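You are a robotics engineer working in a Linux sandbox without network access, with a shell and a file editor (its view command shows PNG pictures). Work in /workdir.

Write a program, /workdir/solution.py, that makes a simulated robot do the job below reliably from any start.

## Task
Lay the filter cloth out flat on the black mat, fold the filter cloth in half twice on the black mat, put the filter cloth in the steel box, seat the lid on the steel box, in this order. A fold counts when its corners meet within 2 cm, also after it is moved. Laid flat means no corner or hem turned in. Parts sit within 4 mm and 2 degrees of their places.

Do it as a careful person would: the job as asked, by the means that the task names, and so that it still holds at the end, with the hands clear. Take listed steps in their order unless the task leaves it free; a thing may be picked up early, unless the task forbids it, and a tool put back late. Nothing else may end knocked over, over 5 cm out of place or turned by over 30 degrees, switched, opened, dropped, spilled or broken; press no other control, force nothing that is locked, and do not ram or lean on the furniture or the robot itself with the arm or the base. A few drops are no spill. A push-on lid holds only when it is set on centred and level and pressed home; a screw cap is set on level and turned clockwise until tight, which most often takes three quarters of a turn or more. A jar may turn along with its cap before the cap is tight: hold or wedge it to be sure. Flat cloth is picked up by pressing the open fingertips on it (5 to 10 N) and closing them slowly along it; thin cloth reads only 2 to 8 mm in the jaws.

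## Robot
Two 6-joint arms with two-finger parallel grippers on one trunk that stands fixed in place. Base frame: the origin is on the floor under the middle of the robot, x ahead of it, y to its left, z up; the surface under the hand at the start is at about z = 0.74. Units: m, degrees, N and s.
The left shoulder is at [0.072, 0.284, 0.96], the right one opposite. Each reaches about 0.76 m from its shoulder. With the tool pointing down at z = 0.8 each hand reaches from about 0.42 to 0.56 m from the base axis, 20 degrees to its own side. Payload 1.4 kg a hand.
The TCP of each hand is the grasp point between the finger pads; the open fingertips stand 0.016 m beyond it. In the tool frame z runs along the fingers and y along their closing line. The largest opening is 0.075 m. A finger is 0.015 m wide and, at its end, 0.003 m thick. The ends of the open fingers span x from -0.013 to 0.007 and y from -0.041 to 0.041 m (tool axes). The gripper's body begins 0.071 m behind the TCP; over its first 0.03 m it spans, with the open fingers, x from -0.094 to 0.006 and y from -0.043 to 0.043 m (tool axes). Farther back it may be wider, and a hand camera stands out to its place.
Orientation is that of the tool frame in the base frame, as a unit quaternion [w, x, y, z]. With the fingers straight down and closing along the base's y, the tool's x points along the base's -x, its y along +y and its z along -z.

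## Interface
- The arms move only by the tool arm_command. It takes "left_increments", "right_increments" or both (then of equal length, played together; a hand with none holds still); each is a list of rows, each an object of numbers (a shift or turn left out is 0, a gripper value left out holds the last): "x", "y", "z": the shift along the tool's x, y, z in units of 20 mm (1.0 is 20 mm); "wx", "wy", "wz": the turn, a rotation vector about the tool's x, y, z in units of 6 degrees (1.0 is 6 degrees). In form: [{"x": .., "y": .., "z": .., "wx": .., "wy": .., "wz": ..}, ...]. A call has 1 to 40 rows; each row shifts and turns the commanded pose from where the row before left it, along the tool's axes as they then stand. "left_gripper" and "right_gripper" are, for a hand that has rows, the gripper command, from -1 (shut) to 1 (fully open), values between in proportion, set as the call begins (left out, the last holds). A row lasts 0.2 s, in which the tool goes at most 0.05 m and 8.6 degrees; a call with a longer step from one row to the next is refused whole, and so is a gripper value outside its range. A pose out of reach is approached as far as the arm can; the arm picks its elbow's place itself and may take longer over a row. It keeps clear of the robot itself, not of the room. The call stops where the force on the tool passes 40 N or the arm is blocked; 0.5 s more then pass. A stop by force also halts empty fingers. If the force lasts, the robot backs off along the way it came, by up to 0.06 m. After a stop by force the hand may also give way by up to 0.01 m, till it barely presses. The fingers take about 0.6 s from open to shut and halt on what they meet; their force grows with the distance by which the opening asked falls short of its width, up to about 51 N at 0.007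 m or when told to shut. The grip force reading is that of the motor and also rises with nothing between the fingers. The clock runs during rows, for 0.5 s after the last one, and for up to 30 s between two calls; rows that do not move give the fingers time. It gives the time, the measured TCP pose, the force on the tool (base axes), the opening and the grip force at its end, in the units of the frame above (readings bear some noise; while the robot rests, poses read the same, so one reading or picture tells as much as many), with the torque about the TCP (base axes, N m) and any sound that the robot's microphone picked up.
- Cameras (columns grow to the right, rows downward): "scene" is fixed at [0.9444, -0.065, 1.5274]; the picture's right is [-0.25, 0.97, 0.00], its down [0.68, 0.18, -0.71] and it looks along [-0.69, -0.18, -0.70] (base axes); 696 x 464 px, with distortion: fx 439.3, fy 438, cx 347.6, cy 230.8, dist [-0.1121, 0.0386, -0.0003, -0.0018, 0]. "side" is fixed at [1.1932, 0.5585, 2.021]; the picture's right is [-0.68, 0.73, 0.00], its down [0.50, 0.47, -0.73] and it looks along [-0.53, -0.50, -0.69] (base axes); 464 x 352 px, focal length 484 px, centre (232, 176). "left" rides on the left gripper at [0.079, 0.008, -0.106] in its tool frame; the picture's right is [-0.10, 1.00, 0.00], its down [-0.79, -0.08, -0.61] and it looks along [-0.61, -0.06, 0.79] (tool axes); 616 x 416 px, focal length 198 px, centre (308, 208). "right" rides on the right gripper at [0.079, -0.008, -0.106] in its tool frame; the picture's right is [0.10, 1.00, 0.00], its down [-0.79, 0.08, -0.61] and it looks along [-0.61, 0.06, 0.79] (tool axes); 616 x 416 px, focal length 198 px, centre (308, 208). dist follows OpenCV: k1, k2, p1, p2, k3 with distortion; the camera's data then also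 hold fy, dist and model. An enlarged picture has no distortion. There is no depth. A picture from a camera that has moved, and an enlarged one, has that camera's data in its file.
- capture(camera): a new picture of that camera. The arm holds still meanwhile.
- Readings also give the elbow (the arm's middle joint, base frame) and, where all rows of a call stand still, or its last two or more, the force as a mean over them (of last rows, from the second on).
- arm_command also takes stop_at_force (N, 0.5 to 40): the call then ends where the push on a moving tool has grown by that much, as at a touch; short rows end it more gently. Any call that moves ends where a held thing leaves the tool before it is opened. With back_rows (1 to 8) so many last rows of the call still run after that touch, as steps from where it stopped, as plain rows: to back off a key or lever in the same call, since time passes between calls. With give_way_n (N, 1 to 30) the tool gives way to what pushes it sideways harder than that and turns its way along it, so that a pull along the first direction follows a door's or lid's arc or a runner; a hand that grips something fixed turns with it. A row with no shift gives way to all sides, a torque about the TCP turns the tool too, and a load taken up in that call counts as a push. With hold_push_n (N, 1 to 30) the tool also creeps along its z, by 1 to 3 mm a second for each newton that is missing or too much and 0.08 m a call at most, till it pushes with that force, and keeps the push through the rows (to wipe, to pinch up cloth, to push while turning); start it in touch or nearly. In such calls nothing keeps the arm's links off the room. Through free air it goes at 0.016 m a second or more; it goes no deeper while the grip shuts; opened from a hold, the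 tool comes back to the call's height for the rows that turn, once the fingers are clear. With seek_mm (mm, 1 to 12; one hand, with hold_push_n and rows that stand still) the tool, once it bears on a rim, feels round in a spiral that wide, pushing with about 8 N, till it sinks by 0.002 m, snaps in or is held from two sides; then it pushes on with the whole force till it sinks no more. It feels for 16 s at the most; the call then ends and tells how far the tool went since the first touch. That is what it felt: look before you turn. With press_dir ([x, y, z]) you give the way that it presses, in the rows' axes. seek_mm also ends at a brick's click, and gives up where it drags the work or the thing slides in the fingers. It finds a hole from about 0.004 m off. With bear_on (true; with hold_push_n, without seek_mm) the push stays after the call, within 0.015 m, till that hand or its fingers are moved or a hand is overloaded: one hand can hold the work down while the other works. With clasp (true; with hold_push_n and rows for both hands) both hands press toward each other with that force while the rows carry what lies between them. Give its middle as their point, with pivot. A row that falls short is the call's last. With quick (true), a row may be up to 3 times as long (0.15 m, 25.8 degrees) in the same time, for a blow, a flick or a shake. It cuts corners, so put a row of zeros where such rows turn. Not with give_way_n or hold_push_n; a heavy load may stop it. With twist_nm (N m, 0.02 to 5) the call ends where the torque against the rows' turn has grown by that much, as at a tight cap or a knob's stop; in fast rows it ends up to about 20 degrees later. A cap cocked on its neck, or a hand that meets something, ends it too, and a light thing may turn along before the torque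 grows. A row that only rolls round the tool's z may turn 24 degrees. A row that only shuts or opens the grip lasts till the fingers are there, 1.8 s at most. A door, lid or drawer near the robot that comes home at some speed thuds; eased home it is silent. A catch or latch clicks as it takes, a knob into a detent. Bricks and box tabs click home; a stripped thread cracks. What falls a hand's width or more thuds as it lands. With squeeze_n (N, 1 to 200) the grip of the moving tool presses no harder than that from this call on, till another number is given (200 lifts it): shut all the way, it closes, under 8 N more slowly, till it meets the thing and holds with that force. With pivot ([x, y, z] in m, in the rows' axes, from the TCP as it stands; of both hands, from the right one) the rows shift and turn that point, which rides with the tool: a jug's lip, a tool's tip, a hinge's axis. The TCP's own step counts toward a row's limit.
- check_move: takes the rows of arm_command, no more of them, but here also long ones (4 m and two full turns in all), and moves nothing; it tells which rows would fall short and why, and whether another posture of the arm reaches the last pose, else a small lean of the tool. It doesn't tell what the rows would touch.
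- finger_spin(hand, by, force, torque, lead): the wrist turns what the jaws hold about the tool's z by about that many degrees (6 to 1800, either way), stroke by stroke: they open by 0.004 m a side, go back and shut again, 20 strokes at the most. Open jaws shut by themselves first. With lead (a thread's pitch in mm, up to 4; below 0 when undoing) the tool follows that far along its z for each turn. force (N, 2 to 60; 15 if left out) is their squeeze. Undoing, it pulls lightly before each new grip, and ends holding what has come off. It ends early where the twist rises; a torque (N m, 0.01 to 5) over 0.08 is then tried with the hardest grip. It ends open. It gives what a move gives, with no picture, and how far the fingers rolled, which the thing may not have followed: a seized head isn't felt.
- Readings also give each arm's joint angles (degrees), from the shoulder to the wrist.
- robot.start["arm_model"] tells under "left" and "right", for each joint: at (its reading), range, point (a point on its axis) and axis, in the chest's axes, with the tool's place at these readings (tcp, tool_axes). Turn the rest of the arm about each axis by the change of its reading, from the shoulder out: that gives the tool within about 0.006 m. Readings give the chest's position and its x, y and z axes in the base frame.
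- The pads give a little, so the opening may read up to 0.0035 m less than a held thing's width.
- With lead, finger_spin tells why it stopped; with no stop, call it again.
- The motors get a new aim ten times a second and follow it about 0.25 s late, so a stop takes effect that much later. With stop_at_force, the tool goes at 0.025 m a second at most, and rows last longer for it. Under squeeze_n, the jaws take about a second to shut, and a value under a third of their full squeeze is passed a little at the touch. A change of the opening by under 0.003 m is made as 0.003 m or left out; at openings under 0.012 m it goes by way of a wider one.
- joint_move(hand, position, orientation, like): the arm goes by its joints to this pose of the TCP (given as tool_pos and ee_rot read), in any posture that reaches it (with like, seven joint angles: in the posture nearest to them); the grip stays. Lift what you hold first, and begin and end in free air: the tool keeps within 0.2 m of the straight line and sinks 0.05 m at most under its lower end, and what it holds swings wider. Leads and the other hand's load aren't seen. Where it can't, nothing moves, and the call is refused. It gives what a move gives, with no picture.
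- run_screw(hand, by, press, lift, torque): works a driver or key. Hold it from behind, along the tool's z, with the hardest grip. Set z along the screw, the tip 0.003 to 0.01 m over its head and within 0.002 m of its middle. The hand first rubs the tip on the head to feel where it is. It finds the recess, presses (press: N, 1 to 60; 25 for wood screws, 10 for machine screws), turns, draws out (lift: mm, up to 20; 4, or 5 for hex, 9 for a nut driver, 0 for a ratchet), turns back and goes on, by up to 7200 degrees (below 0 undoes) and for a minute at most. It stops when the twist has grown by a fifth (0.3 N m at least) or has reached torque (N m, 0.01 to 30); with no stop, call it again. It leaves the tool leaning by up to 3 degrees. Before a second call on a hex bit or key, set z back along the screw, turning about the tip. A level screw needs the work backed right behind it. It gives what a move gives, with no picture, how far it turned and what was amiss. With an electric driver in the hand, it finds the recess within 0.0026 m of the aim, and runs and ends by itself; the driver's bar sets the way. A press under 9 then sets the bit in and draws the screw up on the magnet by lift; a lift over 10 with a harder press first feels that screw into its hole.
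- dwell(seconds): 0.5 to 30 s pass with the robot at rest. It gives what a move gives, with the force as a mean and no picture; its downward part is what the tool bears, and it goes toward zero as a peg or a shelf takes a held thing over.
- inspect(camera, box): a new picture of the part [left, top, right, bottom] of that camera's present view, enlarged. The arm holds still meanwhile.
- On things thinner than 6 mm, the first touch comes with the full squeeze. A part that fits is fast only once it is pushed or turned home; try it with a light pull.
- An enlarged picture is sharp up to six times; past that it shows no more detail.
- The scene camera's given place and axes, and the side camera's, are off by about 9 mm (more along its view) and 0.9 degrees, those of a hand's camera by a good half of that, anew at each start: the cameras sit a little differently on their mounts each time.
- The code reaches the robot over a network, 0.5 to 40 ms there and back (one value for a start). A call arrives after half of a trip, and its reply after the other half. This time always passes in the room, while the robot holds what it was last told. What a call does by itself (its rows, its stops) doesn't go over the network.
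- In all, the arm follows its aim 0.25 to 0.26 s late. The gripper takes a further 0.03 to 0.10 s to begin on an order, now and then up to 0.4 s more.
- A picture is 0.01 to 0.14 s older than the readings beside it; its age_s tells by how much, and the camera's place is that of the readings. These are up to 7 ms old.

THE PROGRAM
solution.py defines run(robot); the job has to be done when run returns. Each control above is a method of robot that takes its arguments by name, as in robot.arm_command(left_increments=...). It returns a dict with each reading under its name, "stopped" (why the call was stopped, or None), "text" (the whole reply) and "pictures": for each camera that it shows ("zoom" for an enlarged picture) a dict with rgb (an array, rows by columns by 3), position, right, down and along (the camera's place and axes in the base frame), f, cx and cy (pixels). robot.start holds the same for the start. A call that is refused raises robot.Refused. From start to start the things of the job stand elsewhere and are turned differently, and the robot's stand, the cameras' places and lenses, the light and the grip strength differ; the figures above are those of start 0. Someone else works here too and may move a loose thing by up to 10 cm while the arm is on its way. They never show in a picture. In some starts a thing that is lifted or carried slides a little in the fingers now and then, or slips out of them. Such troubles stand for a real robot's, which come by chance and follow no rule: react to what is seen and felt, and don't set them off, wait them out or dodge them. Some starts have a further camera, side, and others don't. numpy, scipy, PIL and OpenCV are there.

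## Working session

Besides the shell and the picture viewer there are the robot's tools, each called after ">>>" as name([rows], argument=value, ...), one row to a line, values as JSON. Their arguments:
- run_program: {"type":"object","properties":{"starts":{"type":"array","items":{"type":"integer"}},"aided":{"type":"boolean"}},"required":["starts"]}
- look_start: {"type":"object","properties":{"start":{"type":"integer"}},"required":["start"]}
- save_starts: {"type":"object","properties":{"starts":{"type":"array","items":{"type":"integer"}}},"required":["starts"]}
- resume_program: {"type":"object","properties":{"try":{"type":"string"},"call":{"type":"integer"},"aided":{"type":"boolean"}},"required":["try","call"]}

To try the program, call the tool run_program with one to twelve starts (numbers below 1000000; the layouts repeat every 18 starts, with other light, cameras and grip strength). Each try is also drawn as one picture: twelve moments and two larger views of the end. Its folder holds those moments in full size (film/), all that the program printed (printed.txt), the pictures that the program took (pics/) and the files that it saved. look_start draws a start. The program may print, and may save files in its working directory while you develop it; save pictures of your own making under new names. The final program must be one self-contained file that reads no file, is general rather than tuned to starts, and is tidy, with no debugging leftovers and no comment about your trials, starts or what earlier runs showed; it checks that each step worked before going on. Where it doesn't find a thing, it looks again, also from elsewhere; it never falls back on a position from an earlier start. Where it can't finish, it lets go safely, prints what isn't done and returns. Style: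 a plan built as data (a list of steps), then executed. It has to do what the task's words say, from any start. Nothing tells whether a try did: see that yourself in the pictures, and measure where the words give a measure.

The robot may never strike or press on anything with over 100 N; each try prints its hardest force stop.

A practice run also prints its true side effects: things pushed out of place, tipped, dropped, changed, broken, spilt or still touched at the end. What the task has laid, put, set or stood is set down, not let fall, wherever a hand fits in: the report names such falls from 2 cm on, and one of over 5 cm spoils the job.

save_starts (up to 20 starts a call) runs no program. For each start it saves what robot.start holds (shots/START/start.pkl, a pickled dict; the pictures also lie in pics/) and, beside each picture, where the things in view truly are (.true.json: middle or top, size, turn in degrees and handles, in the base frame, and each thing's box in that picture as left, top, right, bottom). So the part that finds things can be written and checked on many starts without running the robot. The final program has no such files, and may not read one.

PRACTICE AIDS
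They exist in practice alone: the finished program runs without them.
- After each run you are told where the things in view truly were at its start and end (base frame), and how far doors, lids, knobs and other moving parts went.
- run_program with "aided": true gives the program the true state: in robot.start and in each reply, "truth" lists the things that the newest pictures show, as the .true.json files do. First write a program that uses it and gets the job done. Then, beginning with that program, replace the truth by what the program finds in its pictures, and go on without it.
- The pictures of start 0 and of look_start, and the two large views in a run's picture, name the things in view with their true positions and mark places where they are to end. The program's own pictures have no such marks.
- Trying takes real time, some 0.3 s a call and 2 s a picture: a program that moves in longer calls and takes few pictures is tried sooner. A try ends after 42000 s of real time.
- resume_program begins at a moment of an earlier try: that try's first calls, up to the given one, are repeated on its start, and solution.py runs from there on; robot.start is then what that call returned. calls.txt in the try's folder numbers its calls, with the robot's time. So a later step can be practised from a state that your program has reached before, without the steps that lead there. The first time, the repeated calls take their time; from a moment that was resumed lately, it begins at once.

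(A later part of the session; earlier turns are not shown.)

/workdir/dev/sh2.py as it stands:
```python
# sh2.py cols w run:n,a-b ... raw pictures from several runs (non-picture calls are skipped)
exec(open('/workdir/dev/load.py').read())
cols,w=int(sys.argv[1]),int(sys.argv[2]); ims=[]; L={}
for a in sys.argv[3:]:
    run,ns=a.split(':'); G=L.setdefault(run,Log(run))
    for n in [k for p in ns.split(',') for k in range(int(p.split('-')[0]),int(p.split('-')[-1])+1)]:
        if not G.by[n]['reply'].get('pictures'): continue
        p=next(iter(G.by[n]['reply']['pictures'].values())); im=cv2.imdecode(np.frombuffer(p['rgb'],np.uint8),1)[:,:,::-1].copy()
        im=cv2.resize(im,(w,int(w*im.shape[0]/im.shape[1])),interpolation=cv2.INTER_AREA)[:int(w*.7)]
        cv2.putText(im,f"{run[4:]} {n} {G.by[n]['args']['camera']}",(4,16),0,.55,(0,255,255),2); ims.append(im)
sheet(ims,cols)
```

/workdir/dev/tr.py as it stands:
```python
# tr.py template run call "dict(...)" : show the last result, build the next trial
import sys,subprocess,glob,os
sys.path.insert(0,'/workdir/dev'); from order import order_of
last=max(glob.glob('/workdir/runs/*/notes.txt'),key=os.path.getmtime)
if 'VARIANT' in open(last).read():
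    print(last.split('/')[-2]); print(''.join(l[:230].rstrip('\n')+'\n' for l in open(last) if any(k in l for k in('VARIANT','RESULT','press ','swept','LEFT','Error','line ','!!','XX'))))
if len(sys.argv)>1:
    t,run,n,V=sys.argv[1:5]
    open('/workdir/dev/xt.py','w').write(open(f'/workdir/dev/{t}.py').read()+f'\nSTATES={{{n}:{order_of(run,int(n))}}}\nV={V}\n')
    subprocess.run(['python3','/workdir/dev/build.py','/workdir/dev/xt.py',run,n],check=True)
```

View /workdir/dev/t.png

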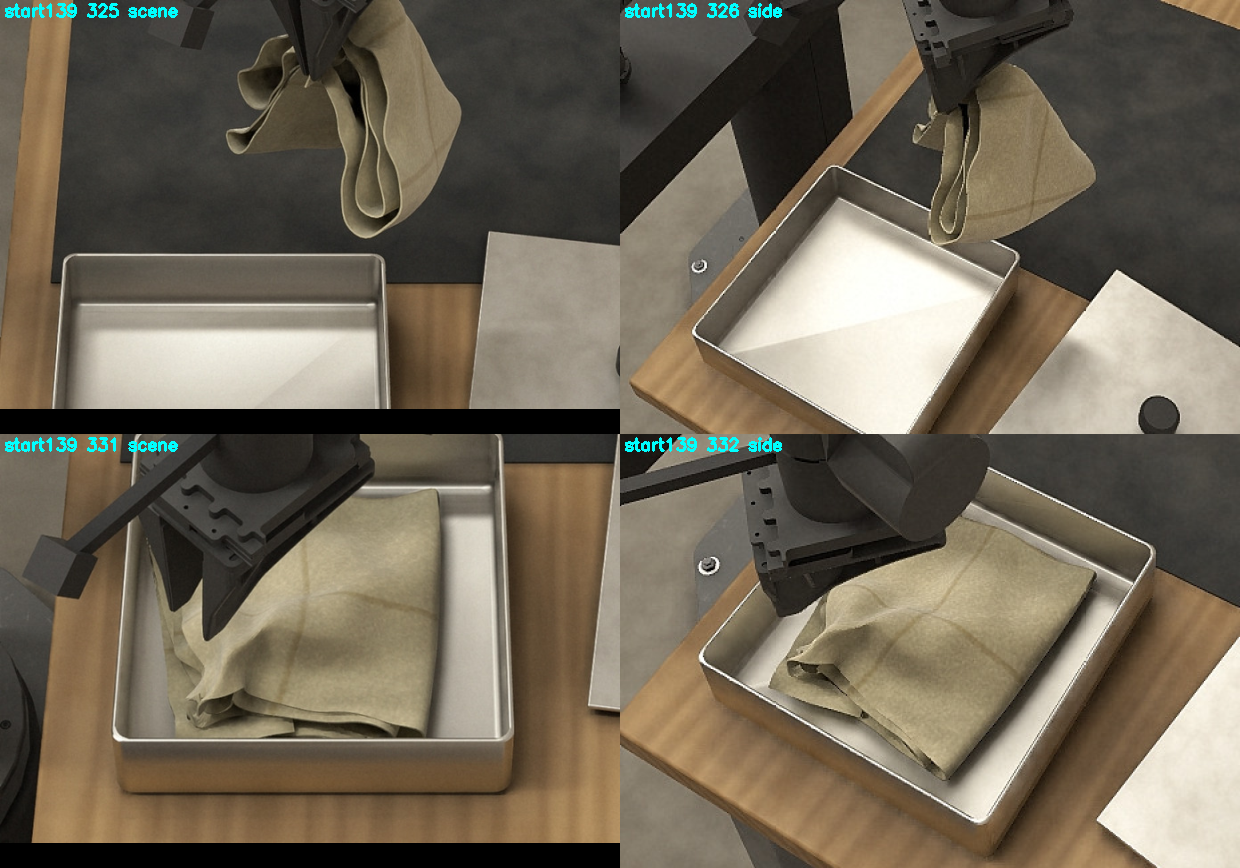

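```bash
cd /workdir && python3 dev/an102.py $(ls runs | grep ^040) | cut -c1-150 | grep -v swept | head -70; cat dev/src_040/i_box.py | sed -n 1,45p
```

```text
## 040_start145
  271 324s  fold the c == area             out [-2 -2  2  2] lat [-1 -3  4  0] z [ 1  6  6 12] D 12 xy 8 
  285 339s  put first  snap taken   pic283 out [ 0  0  2 -2] lat [-1 -2  5 -2] z [ 1  5  7 11] D 10 xy 7  w [180, 36]
  289 344s  put first  snap hanging pic287 out [-18  -1   3  16] lat [-4  2  5 -3] z [76 75 81 92] D 38 xy 34  w [180, 36]
  293 352s  put first  snap laid    pic291 out [-13   6   7   0] lat [-8 -3 11  1] z [12 26 17 22] D 28 xy 28  w [180, 34]
  298 363s  put first  snap onmat   pic296 out [-10   6   5  -2] lat [-2 -4 11 -6] z [ 6  1  1 13] D 22 xy 20  w [180, 34]
  307 370s  put first  == area             out [-10   6   5  -1] lat [-1 -4 11 -6] z [ 6  1  1 13] D 22 xy 19 
## 040_start146
  324 354s  fold the c == area             out [-1 -3  4 -1] lat [ 1 -6  5  0] z [ 3  3  9 16] D 15 xy 13 
  338 369s  put first  snap taken   pic336 out [ 3  1  0 -4] lat [ 3 -5  3 -2] z [ 4  3 12 16] D 14 xy 8  w [176, 43]
  342 374s  put first  snap hanging pic340 out [ -6 -13   6  13] lat [-22   2  10   9] z [ 86  87  96 100] D 39 xy 36  w [176, 43]
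  346 382s  put first  snap laid    pic344 out [-6  6  1 -1] lat [-27  -6  20  13] z [14  3 11 18] D 47 xy 47  w [176, 40]
  351 395s  put first  snap onmat   pic349 out [-4  8 -3 -1] lat [-41  -1  21  20] z [ 9  1  9 13] D 62 xy 62  w [176, 40]
  360 402s  put first  == area             out [-5  7 -2  0] lat [-41  -1  21  21] z [ 9  1  9 13] D 62 xy 62 
## 040_start148
  404 443s  fold the c == area             out [ 0 -4  3  1] lat [ 1 -8 13 -6] z [7 3 5 5] D 22 xy 22 
  418 458s  put first  snap taken   pic416 out [ 2 -2  1 -2] lat [ 2 -8 14 -8] z [6 3 7 5] D 22 xy 21  w [185, 33]
  422 463s  put first  snap hanging pic420 out [-25  -8  28   4] lat [-18  -7  25   1] z [76 77 84 96] D 69 xy 68  w [185, 33]
  426 472s  put first  snap laid    pic424 out [ 3 10 -7 -5] lat [-26 -11  40  -2] z [12 11 22 11] D 67 xy 67  w [185, 31]
  431 483s  put first  snap onmat   pic429 out [ 1  4 -3 -2] lat [-28  -2  40 -11] z [10  7 24  4] D 69 xy 68  w [185, 31]
  440 491s  put first  == area             out [ 1  4 -3 -2] lat [-28  -2  41 -11] z [10  7 20  3] D 69 xy 69 
## 040_start149
  255 274s  fold the c == area             out [-4  3  0  1] lat [ 3  1  1 -4] z [ 5  6 15 10] D 11 xy 8 
  269 288s  put first  snap taken   pic267 out [-3  3  0  0] lat [ 2  0  1 -4] z [ 5  6 15 10] D 10 xy 7  w [175, 37]
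  273 293s  put first  snap hanging pic271 out [-20  -7   7  20] lat [-7 -1  9 -1] z [81 77 92 96] D 43 xy 40  w [175, 35]
  277 301s  put first  snap laid    pic275 out [-5  7 -4  2] lat [-18  -6  19   4] z [17 20 13 13] D 37 xy 37  w [175, 32]
  282 313s  put first  snap onmat   pic280 out [-30  17   3  10] lat [ -6 -10  20  -4] z [ 6  1 10  4] D 47 xy 47  w [175, 35]
  291 320s  put first  == area             out [-30  17   3  10] lat [ -7 -10  21  -3] z [ 6  1 10  4] D 47 xy 47 
## 040_start151
  354 371s  fold the c == area             out [-1 -5  5  1] lat [ 2  1  4 -6] z [ 4  4  8 11] D 11 xy 11 
  371 393s  put first  snap taken   pic369 out [-3 -6  7  2] lat [ 3  2  1 -6] z [ 5  5  9 11] D 14 xy 13  w [181, 44]
  375 398s  put first  snap hanging pic373 out [-13  -2   8   7] lat [ 7 -1 -6  0] z [ 98 105 108 125] D 34 xy 25  w [181, 44]
  379 407s  put first  snap laid    pic377 out [20 -2 -9 -9] lat [-19  -9   9  19] z [26 42 48 52] D 54 xy 48  w [181, 41]
  384 420s  put first  snap onmat   pic382 out [ 42  16 -18 -39] lat [ 62  -6 -20 -36] z [10  1 16  8] D 127 xy 127  w [181, 41]
  393 428s  put first  == area             out [ 39  16 -18 -38] lat [ 65  -7 -21 -37] z [10  1 15  9] D 127 xy 127 
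## 040_start152
  288 315s  fold the c == area             out [ 3 -3  3 -3] lat [-14   0   7   7] z [1 2 9 4] D 23 xy 21 
  302 330s  put first  snap taken   pic300 out [ 3 -2  3 -4] lat [-14   0   7   7] z [ 1  2 10  5] D 23 xy 21  w [179, 34]
  306 335s  put first  snap hanging pic304 out [-10  -9  13   5] lat [-18  -4  10  12] z [85 74 88 89] D 36 xy 36  w [179, 34]
  310 344s  put first  snap laid    pic308 out [ 3  0 -5  2] lat [-10  -5   9   6] z [41 50 58 63] D 27 xy 20  w [179, 31]
  315 357s  put first  snap onmat   pic313 out [ 19  11 -18 -12] lat [-21  27   8 -14] z [6 1 8 1] D 48 xy 48  w [179, 30]
  324 365s  put first  == area             out [ 16  11 -18 -10] lat [-18  26   7 -15] z [6 1 8 1] D 47 xy 47 
## 040_start154
  256 285s  fold the c == area             out [  5 -15  11  -1] lat [-1 -1  1  1] z [ 1  6 11 11] D 27 xy 27 
  270 300s  put first  snap taken   pic268 out [  6 -14  12  -4] lat [-1  0  1  1] z [ 1  6 11 10] D 27 xy 26  w [183, 28]
  274 306s  put first  snap hanging pic272 out [-22   1  11  10] lat [ -9  18 -15   6] z [73 71 85 86] D 37 xy 35  w [183, 28]
  278 314s  put first  snap laid    pic276 out [ 53 -13 -19 -21] lat [ 10 -18   5   3] z [17 35 18 28] D 75 xy 74  w [183, 25]
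  283 327s  put first  snap onmat   pic281 out [17 -1 -9 -7] lat [  2 -27   8  16] z [16 11  5  1] D 45 xy 44  w [183, 25]
  292 335s  put first  == area             out [ 17   1 -10  -8] lat [  5 -26   9  12] z [14 13  4  1] D 40 xy 39 
## 040_start156
  269 301s  fold the c == area             out [ 1  7 -4 -4] lat [-2 -3  3  2] z [ 1 12 18 14] D 18 xy 13 
  283 316s  put first  snap taken   pic281 out [ 3  8 -6 -5] lat [-2 -3  4  1] z [ 1 12 16 13] D 19 xy 16  w [182, 30]
  287 321s  put first  snap hanging pic285 out [-27   4  13  10] lat [-12 -14  12  15] z [66 65 79 92] D 52 xy 46  w [182, 30]
  291 329s  put first  snap laid    pic289 out [ 16  18 -14 -20] lat [-18 -15   9  23] z [ 3  3 27 23] D 58 xy 54  w [182, 30]
  296 341s  put first  snap onmat   pic294 out [ -2  16  -3 -11] lat [-26 -27  25  28] z [ 1  1  9 11] D 62 xy 61  w [182, 30]
  305 348s  put first  == area             out [ -3  15  -2 -10] lat [-26 -27  25  28] z [ 1  1  9 12] D 62 xy 61 
  319 363s  put second snap taken   pic317 out [ -2  16  -2 -11] lat [-27 -29  26  29] z [ 1  1  8 14] D 65 xy 64  w [182, 32]
  323 368s  put second snap hanging pic321 out [-21   5   6  10] lat [-21 -31  22  30] z [ 78  78  89 103] D 67 xy 62  w [182, 32]
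  327 376s  put second snap laid    pic325 out [-10 -20  19  10] lat [ -7 -54  25  37] z [ 3  5 11 20] D 97 xy 96  w [182, 30]
  334 384s  put second == area             out [-10 -21  20  11] lat [ -7 -55  25  37] z [ 3  5 11 19] D 98 xy 97 
## 040_start157
  334 374s  fold the c == area             out [ 5  1 -6  0] lat [-2 -7  8  1] z [ 8 12 17 13] D 18 xy 17 
  348 388s  put first  snap taken   pic346 out [ 5  2 -7  0] lat [-3 -7  9  1] z [ 8 12 17 13] D 18 xy 18  w [176, 35]
  352 393s  put first  snap hanging pic350 out [-21   0  14   7] lat [-2 -3  0  4] z [72 74 90 86] D 39 xy 35  w [176, 34]
  356 401s  put first  snap laid    pic354 out [  4   8 -10  -2] lat [-12   0  10   2] z [11 19 27 22] D 30 xy 26  w [176, 32]
  361 413s  put first  snap onmat   pic359 out [ 4 10 -7 -6] lat [-30  -6  27   8] z [ 9 11 15 16] D 58 xy 58  w [176, 32]
  370 420s  put first  == area             out [ 4  9 -7 -6] lat [-30  -6  28   8] z [ 9 11 14 16] D 58 xy 58 
## 040_start158
  471 477s  fold the c == area             out [ 4  5 -3 -6] lat [ 4 -3  2 -3] z [ 3  3 12 18] D 19 xy 12 
  485 492s  put first  snap taken   pic483 out [ 5  6 -4 -7] lat [ 3 -2  3 -4] z [ 4  3 14 16] D 19 xy 14  w [179, 31]


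# ---------------------------------------------------------------- into the box

BOX_LIFTING = ((0.008, 0.03, 5), (0.03, 0.06, 10), (0.1, 0.14, 30), (0.15, 0.22, 35), (0.15, 0.27, 20))
BOX_TRAILING = ((-0.18, 0.27, 20), (-0.18, 0.2, 25), (-0.1, 0.155, 35), (-0.01, 0.095, 42), (0.04, 0.058, 42),
                (0.073, 0.025, 36))


class PacketScoop(Scoop):
    """A scoop of the corner where the folds meet."""

    margin = 0.01


def lift_packet(job):
    """Scoop up the corner where the folds meet, and hang the folded cloth by it."""
    rig, hand = job.rig, job.rig.right
    corner = job.cloth.quad(job.site.ahead)[2 if job.hem_side > 0 else 1]
    options = [scoop for scoop in scoop_options(hand, corner, 4, (0,), (0, 45), PacketScoop)
               if direction(scoop.facing) @ job.site.ahead > 0.5]
    if not options:
        raise Failed('the folded cloth is out of reach')
    if not take(rig, options[:1], 0.02):
        raise Failed('the folded cloth cannot be taken')
    stage_fold('taken', options[:1])
    if not rig.line({hand: options[0].lifting(BOX_LIFTING)}, speed=0.12) or hand.width < HOLDING:
        raise Spoilt('the cloth was lost on the way')
    stage_fold('hanging', options[:1])
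    return options[0]


def trail_packet(rig, scoop, middle, way, stops):
    """Lead the hanging cloth this way through stops that are so far past the middle, so high and lean so far."""
    hand, route = scoop.hand, [scoop.hand.q]
    axes = about_z(heading(-way) - heading(scoop.bisector)) @ scoop.axes
    for ahead, height, lean in stops:
        route.append(hand.reach(at(middle + ahead * way, height), tipped(way, rad(lean)) @ axes, route[-1],
                                np.r_[left_of(way), 0]))
    if not rig.line({hand: route[1:]}, speed=0.13) or hand.width < HOLDING:
        raise Spoilt('the cloth was lost on the way')


def box_cloth(job):
    """Draw the folded cloth over a far corner of the box and along its diagonal, the loose corners trailing."""
```

```bash
cd /workdir; cat dev/an106.py; python3 dev/an106.py $(ls runs | grep ^041) | cut -c1-170 | head -120
```

```text
import sys,re,numpy as np
for run in sys.argv[1:]:
    row=[]; print('##',run); act=''
    for l in open(f'/workdir/runs/{run}/notes.txt'):
        if '####' in l:
            act=l.split('#### ')[1].strip()
            if act.startswith('fold') and 'again' not in act: print('      FOLD')
        if ' mended ' in l: act+=' MEND '+re.search(r'mended (\w w\d+)',l)[1]
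        if 'taut' in l: act+=' '+l.split('taut')[1].strip()
        if 'shovel' in l: act+=' shovel'
        m=re.search(r'TIP.* own (\d) in (\S+) z (\S+) blunt (\S+) (\[.*\])',l)
        if m:
            v=eval(m[5]); row.append(f"{'SW'[int(m[1])%2]} in{float(m[2]):3.0f} z{float(m[3]):3.0f} m{np.median(v) if v else -1:4.1f}")
            if len(row)==4: print('  ',' | '.join(row),' ',act[:90]); row=[]
## 041_start163
   S in  8 z 19 m 3.0 | W in 16 z  1 m 2.0 | S in  4 z 11 m 0.0 | W in  9 z  1 m 4.5   spread the cloth out 2 0.311 flips [np.False_, np.False_] [-13, -29]
   S in  1 z  9 m 1.5 | W in 13 z  1 m 3.0 | S in  4 z 10 m 0.0 | W in 10 z  1 m 4.5   lay its corners flat 1 MEND l w19
   S in -1 z  9 m 2.0 | W in 11 z  1 m 4.0 | S in  3 z 11 m 0.0 | W in  5 z  1 m 6.5   lay its corners flat 2 MEND r w19
      FOLD
## 041_start164
   S in -0 z  2 m 2.0 | W in  0 z  1 m 1.5 | S in -2 z  4 m 1.0 | W in 19 z 15 m 8.5   spread the cloth out 4 0.300 flips [np.True_, np.True_] [-11, -5]
   S in -0 z  1 m 2.0 | W in  1 z  1 m 2.0 | S in -2 z  4 m 1.5 | W in  4 z 10 m 3.5   lay its corners flat 1 MEND r w18
      FOLD
## 041_start166
   W in  9 z  9 m 8.0 | S in 10 z  1 m 3.0 | W in 36 z 23 m16.5 | S in -2 z  7 m 2.0   spread the cloth out 8 0.297 flips [np.True_, np.True_] [1, 0]
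   W in -1 z  6 m 3.0 | S in 10 z  1 m 3.0 | W in 43 z 19 m13.5 | S in -4 z  6 m 2.0   lay its corners flat 1 MEND l w18
   S in -2 z  6 m 1.5 | W in  4 z  1 m 2.0 | S in -5 z  7 m 1.0 | W in  3 z  2 m 9.5   spread the cloth out 9 0.299 flips [np.False_, np.False_] [9, 3]
## 041_start167
   S in -2 z  1 m 1.0 | W in -2 z  2 m 5.0 | S in  2 z  2 m 1.5 | W in 19 z 16 m 3.5   spread the cloth out 3 0.290 flips [np.True_, np.True_] [13, 19]
   S in -3 z  1 m 1.0 | W in -2 z  2 m 5.0 | S in  1 z  2 m 2.0 | W in  6 z  8 m 1.5   lay its corners flat 1 MEND r w17
      FOLD
## 041_start169
   S in -3 z  1 m 1.5 | W in  9 z 10 m 4.0 | S in -1 z  1 m 3.0 | W in 12 z  7 m 8.5   spread the cloth out 3 0.300 flips [np.True_, np.True_] [-8, 7]
   S in -4 z  1 m 1.0 | W in  9 z 10 m 5.5 | S in -1 z  1 m 3.0 | W in  7 z  6 m 1.0   lay its corners flat 1 MEND r w19
   W in  4 z  8 m 2.5 | S in -2 z  6 m 1.0 | W in  6 z  1 m 6.5 | S in  9 z 16 m 7.0   turn the cloth the right way 1 0.296 flips [np.True_, np.True_] [-2, -7]
   W in  1 z  3 m 0.5 | S in -1 z  5 m 1.5 | W in  5 z  1 m 6.0 | S in  8 z 15 m 6.5   lay its corners flat 2 MEND l w19
   S in -3 z  2 m 1.5 | W in  1 z  7 m 3.0 | S in  2 z  1 m 3.5 | W in 14 z  7 m 9.0   spread the cloth out 4 0.302 flips [np.True_, np.True_] [6, 1]
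   S in -4 z  3 m 2.0 | W in  1 z  7 m 2.5 | S in  3 z  1 m 3.5 | W in  6 z  9 m 3.0   lay its corners flat 4 MEND r w19
      FOLD
## 041_start170
   S in -2 z 13 m 1.5 | W in  2 z 10 m 0.5 | S in  0 z 10 m-0.5 | W in  8 z  1 m 7.5   spread the cloth out 2 0.318 flips [np.False_, np.False_] [-14, -8]
   S in -2 z 13 m 1.5 | W in  2 z 10 m 0.5 | S in  0 z 10 m-0.5 | W in  1 z  1 m 4.5   lay its corners flat 1 MEND r w17
      FOLD
## 041_start171
   S in -1 z  1 m 2.5 | W in 17 z  1 m10.0 | S in  1 z  1 m 1.5 | W in -3 z  1 m 1.0   spread the cloth out 4 0.306 flips [np.True_, np.True_] [-13, -15]
   W in 29 z  8 m16.5 | S in  1 z  1 m 3.0 | W in  0 z  5 m 1.0 | S in  2 z  3 m 1.0   lay its corners flat 1 0.302 flips [np.True_, np.True_] [0, 3]
   W in 23 z 11 m13.5 | S in  2 z  1 m 2.5 | W in -0 z  7 m 1.5 | S in  1 z  3 m 1.0   lay its corners flat 2 MEND l w20
   S in  1 z  7 m 1.5 | W in 15 z  1 m10.5 | S in -0 z  1 m 1.5 | W in  0 z  4 m 1.5   spread the cloth out 5 0.299 flips [np.True_, np.True_] [-2, -3]
   S in  1 z  5 m 2.5 | W in 15 z  1 m10.0 | S in  0 z  1 m 1.0 | W in  9 z  1 m 8.0   lay its corners flat 4 0.305 flips [np.False_, np.False_] [1, 0]
   S in  1 z  4 m 1.5 | W in 17 z  1 m12.5 | S in -0 z  1 m 1.0 | W in 12 z  1 m 9.5   lay its corners flat 5 MEND r w17
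   W in 30 z  8 m10.0 | S in  2 z  1 m 2.5 | W in 11 z  9 m 7.0 | S in  2 z  5 m 1.5   lay its corners flat 6 0.298 flips [np.True_, np.True_] [-4, -3]
   W in 21 z 10 m 9.0 | S in  1 z  1 m 2.5 | W in 11 z  9 m 7.0 | S in  2 z  8 m 2.5   lay its corners flat 7 MEND l w20
      FOLD
## 041_start172
   W in 14 z  7 m 9.5 | S in  4 z  5 m 0.5 | W in -1 z  3 m 1.0 | S in -1 z  1 m 1.5   spread the cloth out 3 0.296 flips [np.True_, np.True_] [53, 83]
   W in  6 z  7 m 2.0 | S in  3 z  5 m 0.0 | W in -1 z  3 m 1.0 | S in -1 z  1 m 1.5   lay its corners flat 1 MEND l w18
      FOLD
## 041_start174
   W in 25 z 14 m18.0 | S in  0 z  1 m 2.0 | W in -2 z  1 m 0.0 | S in  0 z  1 m 2.0   spread the cloth out 4 0.299 flips [np.True_, np.True_] [7, 11]
   W in  6 z 13 m 4.5 | S in  1 z  1 m 2.0 | W in -2 z  1 m 0.0 | S in  1 z  1 m 2.0   lay its corners flat 1 MEND l w19
      FOLD
## 041_start175
   W in 33 z 10 m15.0 | S in  0 z  1 m 1.0 | W in  2 z  1 m 6.5 | S in  1 z  2 m 2.0   spread the cloth out 4 0.282 flips [np.True_, np.True_] [-7, -3]
   W in 20 z  9 m11.0 | S in -1 z  1 m 1.0 | W in  3 z  1 m 6.0 | S in  1 z  2 m 2.0   lay its corners flat 1 MEND l w18
   W in 20 z  9 m11.0 | S in -0 z -1 m 2.5 | W in  2 z  1 m 6.0 | S in  1 z  2 m 1.5   lay its corners flat 2 MEND l w18
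   S in  3 z  9 m 2.0 | W in  7 z  1 m 5.0 | S in  2 z  8 m 0.5 | W in 13 z  8 m 9.0   lay its corners flat 3 0.300 flips [np.True_, np.True_] [-2, -3]
   S in  3 z  8 m 2.0 | W in  4 z  1 m 5.0 | S in  2 z  7 m 0.5 | W in 15 z  1 m13.5   lay its corners flat 4 MEND r w24 shovel
   S in  3 z  8 m 2.0 | W in  3 z  1 m 5.0 | S in  3 z  7 m 0.5 | W in 11 z  5 m11.5   lay its corners flat 5 MEND r w24
   W in 22 z  9 m11.0 | S in -2 z  1 m 4.0 | W in 12 z  6 m 7.5 | S in -3 z  3 m 0.5   lay its corners flat 6 0.290 flips [np.True_, np.True_] [-3, -3]
   W in  9 z 11 m 5.5 | S in -1 z  1 m 3.5 | W in 13 z  6 m 8.0 | S in -4 z  3 m 0.5   lay its corners flat 7 MEND l w18
   S in  2 z  6 m 2.0 | W in  4 z  1 m 5.5 | S in -2 z  1 m 1.5 | W in -0 z  5 m 2.0   lay its corners flat 8 0.293 flips [np.True_, np.True_] [0, -3]
      FOLD
## 041_start176
   S in -1 z  1 m 2.0 | W in -3 z  6 m 0.5 | S in -2 z  3 m 1.0 | W in  1 z  1 m 1.5   spread the cloth out 3 0.303 flips [np.True_, np.True_] [32, 9]
      FOLD
## 041_start178
   W in 21 z 15 m14.5 | S in 20 z 22 m 6.5 | W in  3 z 13 m-0.5 | S in -1 z -1 m 2.5   spread the cloth out 7 0.284 flips [np.True_, np.True_] [-36, -49]
   W in  4 z  9 m 2.0 | S in 19 z 22 m 5.0 | W in  1 z 13 m 0.0 | S in -3 z -1 m 1.5   lay its corners flat 1 MEND l w20
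   S in -2 z  1 m 0.0 | W in -0 z  2 m 2.0 | S in -2 z  2 m 0.0 | W in -4 z  1 m 2.0   lay its corners flat 2 0.285 flips [np.True_, np.True_] [2, 6]
      FOLD
```

```bash
cd /workdir && python3 dev/tr.py x27 039_start139 304 "dict(op=.05,st=.005,ld=.016,swing=45,margin=.008)" >/dev/null
```

```text
(no output)
```

>>> resume_program(try="039_start139", call=304, aided=true)

```text
start 139: the program ran to its end; ended at 376 s after 28 calls; force stops 0; side effects: none; picture: runs/046_start139/film.png
truly, at the start (base frame, m): filter cloth middle [0.429, 0.252, 0.758], its own corners [[0.464, 0.34, 0.743], [0.502, 0.197, 0.741], [0.467, 0.133, 0.743], [0.354, 0.272, 0.741]], 25% lying open; black mat top [0.48, -0.02, 0.742], turned -90.0 degrees; cloth box top [0.38, -0.337, 0.744], turned -90.0 degrees; steel lid middle [0.643, -0.302, 0.758], turned -8.0 degrees; steel box middle [0.38, -0.337, 0.765], turned -90.0 degrees
truly, at the end (base frame, m): filter cloth middle [0.379, -0.348, 0.755], its own corners [[0.311, -0.416, 0.746], [0.307, -0.402, 0.754], [0.3, -0.407, 0.757], [0.316, -0.407, 0.745]], 22% lying open; black mat top [0.48, -0.02, 0.742], turned -90.0 degrees; cloth box top [0.38, -0.337, 0.744], turned -90.0 degrees; steel lid middle [0.643, -0.302, 0.758], turned -8.0 degrees; steel box middle [0.38, -0.337, 0.765], turned -90.0 degrees
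```

```bash
cd /workdir; python3 dev/tr.py; python3 dev/sh2.py 3 400 046_start139:314-332
```

```text
046_start139
[311 0s] VARIANT {'op': 0.05, 'st': 0.005, 'ld': 0.016, 'swing': 45, 'margin': 0.008}
[311 0s] RESULT F2 out [2, 8, -8, -2] lat [1, 4, -1, -4] z [1, 6, 8, 11] D 17 xy 17
[316 355s] press r [-203.  -48.] in 89 face -1 tilt 0 z-1 off -5,-1 F11 step 5.0 |
[319 359s]   swept w46 lag -5 z5.0
[323 363s]    LEFT pic323 share 0.32 missed False tool [[12, -1, -4], [6, -1, -12], [6, -1, -15], [10, 1, -26]]
[330 376s] RESULT BOX out [-6, 4, -3, 5] lat [5, 7, -5, -7] z [3, 4, 12, 15] D 20 xy 16
```

View /workdir/dev/t.png

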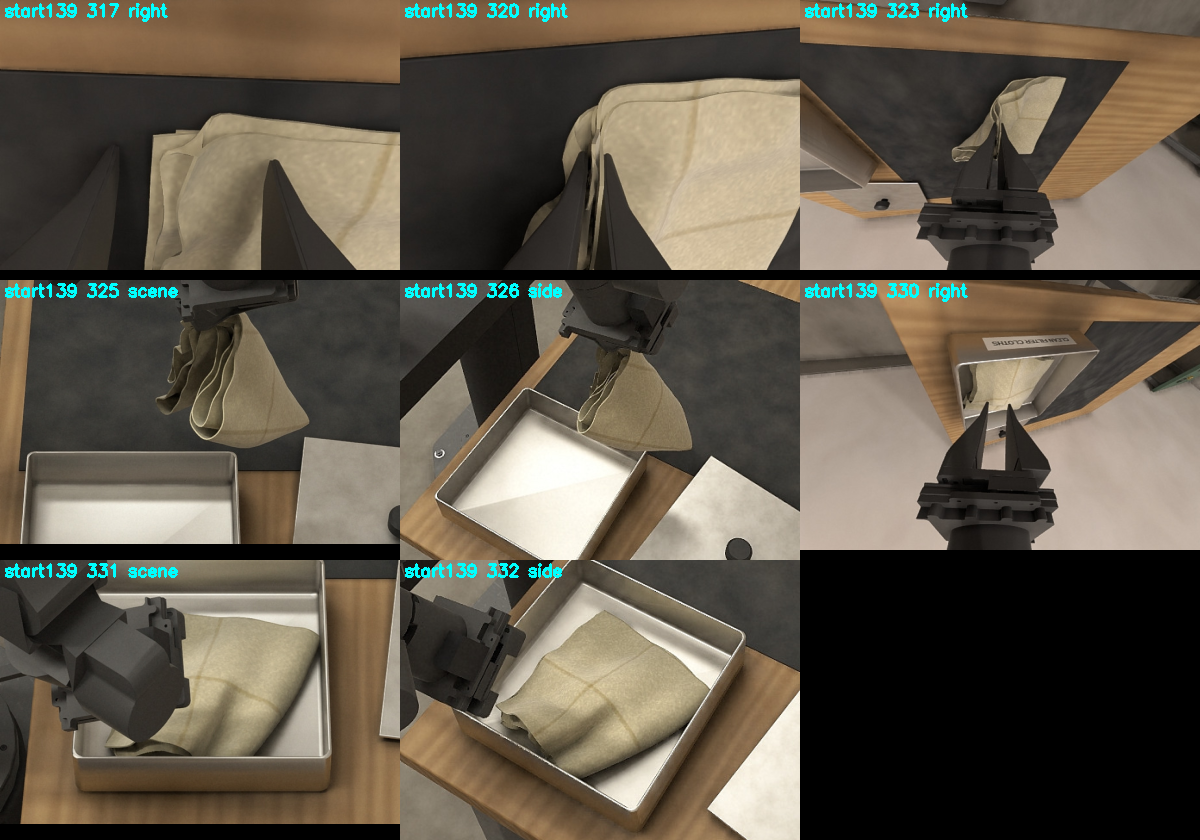

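```bash
cd /workdir && grep -n "half again 1" -B4 -A6 runs/041_start178/notes.txt | cut -c1-260; cat dev/load.py | head -40; sed -n 1,60p dev/dry.py
```

```text
134-[372 446s] == area 0.0494 open 0.510 top 0.765 [[-215, 134, 2], [-212, 132, 1], [117, 130, 1], [104, 136, 3]] D [4, 14, 316, 319, 329, 332]
135-[372 446s] shape [160, 331] fill 0.977
136-[372 446s] shape [160, 331] fill 1.954
137-[372 446s] shape [160, 331] fill 0.977
138:[372 446s] #### fold the cloth in half again 1
139-[372 446s] fold plan inf [-201, 116] [-191, -11]
140-[372 446s] PRINT fold the cloth in half again: the corners are out of reach
141-[379 450s] == area 0.0493 open 0.510 top 0.765 [[-215, 134, 2], [-212, 132, 1], [117, 130, 1], [104, 136, 3]] D [4, 14, 316, 319, 329, 332]
142-[379 450s] shape [160, 332] fill 1.952
143-[379 450s] shape [160, 332] fill 0.976
144-[379 450s] #### fold the cloth in half again 2
import sys,pickle,json,time,glob
for f in sorted(glob.glob('/workdir/src/[a-y]_*.py')): exec(compile(open(f).read(),f,'exec'))
np.set_printoptions(precision=3,suppress=True,linewidth=200)
class Log:
    """views of a logged run"""
    def __init__(s,name):
        s.D=pickle.load(open(f'/workdir/runs/{name}/log.pkl','rb')); s.log=s.D['log']; s.by={e['n']:e for e in s.log}
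    def survey(s,n):
        k=min(k for k in s.D['states'] if k>=n); sv=Survey.__new__(Survey); sv.__dict__.update(pickle.loads(s.D['states'][k]['survey'])); sv.fixed={k:{**v,'rgb':np.zeros(v['rgb'],np.uint8)} for k,v in getattr(sv,'fixed',{}).items()}; return sv
    def pics(s): return [(e['n'],e['name'],e['args']['camera']) for e in s.log if e['name'] in('capture','inspect')]
    def view(s,n,register=True):
        e=s.by[n]; cam=e['args']['camera']; p=dict(next(iter(e['reply']['pictures'].values())))
        p['rgb']=cv2.imdecode(np.frombuffer(p['rgb'],np.uint8),1)[:,:,::-1]
        sv=s.survey(n); v=sv.view(cam,p)
        if cam in HANDS and register:
            if e['name']=='capture': v.registered=sv.register(v)
            else:
                m=max(k for k,nm,c in s.pics() if k<n and nm=='capture' and c==cam); w=s.view(m); v.place,v.axes=w.place,w.axes
        v.hidden=s.rig(n,sv).hidden(v)
        return v
    def rig(s,n,sv=None):
        st=dict(s.D['start'])
        for e in s.log:
            if e['n']<=n: st.update({k:v for k,v in e['reply'].items() if k.startswith(('left_','right_'))})
        r=type('R',(),dict(start=st)); return Rig(r,sv or s.survey(n))
    def looks(s):
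        'groups of pictures taken without a move between'
        out=[];cur=[]
        for e in s.log:
            if e['name'] in('capture','inspect'): cur.append(e['n'])
            elif cur: out.append(cur);cur=[]
        return out+([cur] if cur else [])
    def rounds(s):
        return [ns for ns in s.looks() if s.by[ns[0]]['name']=='inspect' and s.by[ns[-1]]['name']=='capture' and len(ns)>=3]
    def corners(s,ns):
        T=next((t for t in map(s.truth,ns) if t),None); return None if T is None else s.to_mat(T['own_corners'])
    def truth(s,n,name='filter cloth'):
        T=s.by[n]['reply'].get('truth') or []; return next((t for t in T if t['name']==name),None)
    def to_mat(s,p):
        m=s.D['extra']['mat'] if s.D.get('extra') else next(t for t in s.D['start']['truth'] if t['name']=='black mat')
# dry.py layout.. : kinematic dry run of the cloth steps with scripted outlines
exec(open('/workdir/dev/load.py').read())
VERB='-v' in sys.argv
def note(*a):
    if VERB or a[0] in('  limp','fold plan','box plan','knob tilt','folded'): print('   ',*a)
def stage(*a): pass
stage_stroke=stage_lid=stage_box=stage_things=stage_fold=stage_scoop=stage_snap=stage
def stage_drag(): return .012
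def stage_limpness(job): return 0
def limp_side(job,side): return side>0
exec([l for l in open('/workdir/dev/xl.py') if l.startswith('VARIANT')][0])
_hl=open('/workdir/src/h_cloth_steps.py').read().replace('if norm(left.tip - right.tip) < span + 0.018:','if norm(left.tip - right.tip) > 0.29:'); exec(compile(_hl,'h','exec'))
def left_behind(*a): return False
def stage_target(b,s): return b.middle
class Kin:
    Refused=RuntimeError
    def __init__(s,start):
        s.start=start; s.t=0; s.least=.008; s.q={h:rad(np.array(start[h+'_joint angles'])[[0,1,3,4,5,6]]-[0,0,0,0,90,0])*JOINT_SIGNS[h] for h in HANDS}; s.c={h:q.copy() for h,q in s.q.items()}; s.w=dict.fromkeys(HANDS,.075); s.rig=None; s.worst={}
    def reply(s):
        r=dict(stopped=None,text='',time_s=s.t)
        for h in HANDS:
            r[h+'_joint angles']=np.insert(np.degrees(s.q[h]*JOINT_SIGNS[h])+[0,0,0,0,90,0],2,0); r[h+'_grip_width']=s.w[h]; r[h+'_wrist_force']=np.zeros(3)
        return r
    def arm_command(s,**k):
        n=len(k.get('left_increments') or k['right_increments']); assert 0<n<=40; s.t+=.2*n+.5
        import inspect; who='/'.join([f.function for f in inspect.stack(0) if f.function not in('arm_command','command','play','line','<module>')][:2])
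        for i in range(n):
            for h in HANDS:
                if h+'_increments' in k:
                    row=k[h+'_increments'][i]; tcp,A=chain(s.c[h])[3:]; d=.02*np.array([row[a] for a in 'xyz']); w=rad(6)*np.array([row[a] for a in('wx','wy','wz')]); assert norm(d)<=.05 and norm(w)<=rad(8.6)
                    s.c[h]=solve_chain(tcp+A@d,A@turn(w)); st=stiction(s.q[h]); s.q[h]=np.clip(s.q[h],s.c[h]-st,s.c[h]+st)
            if min(x.pose(s.q[x.name])[0][2] for x in s.rig.hands)<MAT_Z-.004: continue
            B=[x.balls(s.q[x.name]) for x in s.rig.hands]
            for key,v in [('arms',gap_between(*B))]+[('crowd'+x.name[0],-x.crowding(s.q[x.name]).max()) for x in s.rig.hands]+[(nm,min(t.gaps(b).min() for b in B)) for nm,t in s.rig.obstacles.items()]: s.worst[key]=min(s.worst.get(key,(9,'')),(v,who+(f' {[int(s.rig.obstacles[key].gaps(b).argmin()) for b in B]}' if key in s.rig.obstacles else f' {s.rig.hands[key[-1]=="r"].crowding(s.q[HANDS[key[-1]=="r"]]).argmax()}' if key[0]=='c' else '')+f' {np.degrees(s.q[HANDS[key!="crowdl"]]).round()}'))
        for h in HANDS:
            if h+'_gripper' in k: s.w[h]=max((k[h+'_gripper']+1)/2*.075,s.least)
        return s.reply()
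    def dwell(s,seconds): s.t+=seconds; return s.reply()
    def report(s,tag): print(f'  {tag} t={s.t:.0f}',{k:(round(float(v)*1e3),w) for k,(v,w) in s.worst.items() if v<(-.004 if k[0]=='c' else .03 if k=='arms' else .012)}); s.worst={}
def poly(P):
    m=np.zeros(TABLE_GRID.xy.shape[:2],np.uint8); cv2.fillPoly(m,[np.int32(TABLE_GRID.cell(np.array(P))[:,::-1]*16)],1,shift=4); return Outline(m)
NOW=[None]
def cloth_outline(v): return NOW[0]
Rig.look=Rig.zoom=Rig.glance=lambda s,*a:None
def printed_line(views,xy,*a): return xy
Rig.fixed_views=lambda s,*a:[]
def make(n):
    st=pickle.load(open(f'/workdir/shots/{n}/start.pkl','rb')); T={t['name']:t for t in json.load(open(f'/workdir/shots/{n}/pics/000_scene.true.json'))['things']}; m=T['black mat']
    sv=Survey(st,np.array(m['top'][:2]),rad(m['yaw']+90)); r=Kin(st); rig=r.rig=Rig(r,sv)
    sq=lambda t,*a:Square((np.array(t['centre'])-m['top'])@about_z(rad(m['yaw']+90)),rad(t['yaw']-m['yaw']),*a)
    rig.obstacles.update(box=sq(T['steel box'],.103,.048),lid=sq(T['steel lid'],.105,.008),knob=sq(T['steel lid'],.014,.035))
    return r,rig
def rect(site,a,b,c,d): return poly([site.xy(a,c),site.xy(b,c),site.xy(b,d),site.xy(a,d)])
Rig.close_views=lambda s,*a:[]
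def fit_lid(v,l): return l
def fit_box(v,b): return b
def hide(v,l): return v
def rim_shows(*a): return False
Rig.look=Rig.zoom=Rig.glance=lambda s,*a:None
def _look(s,focus):
```

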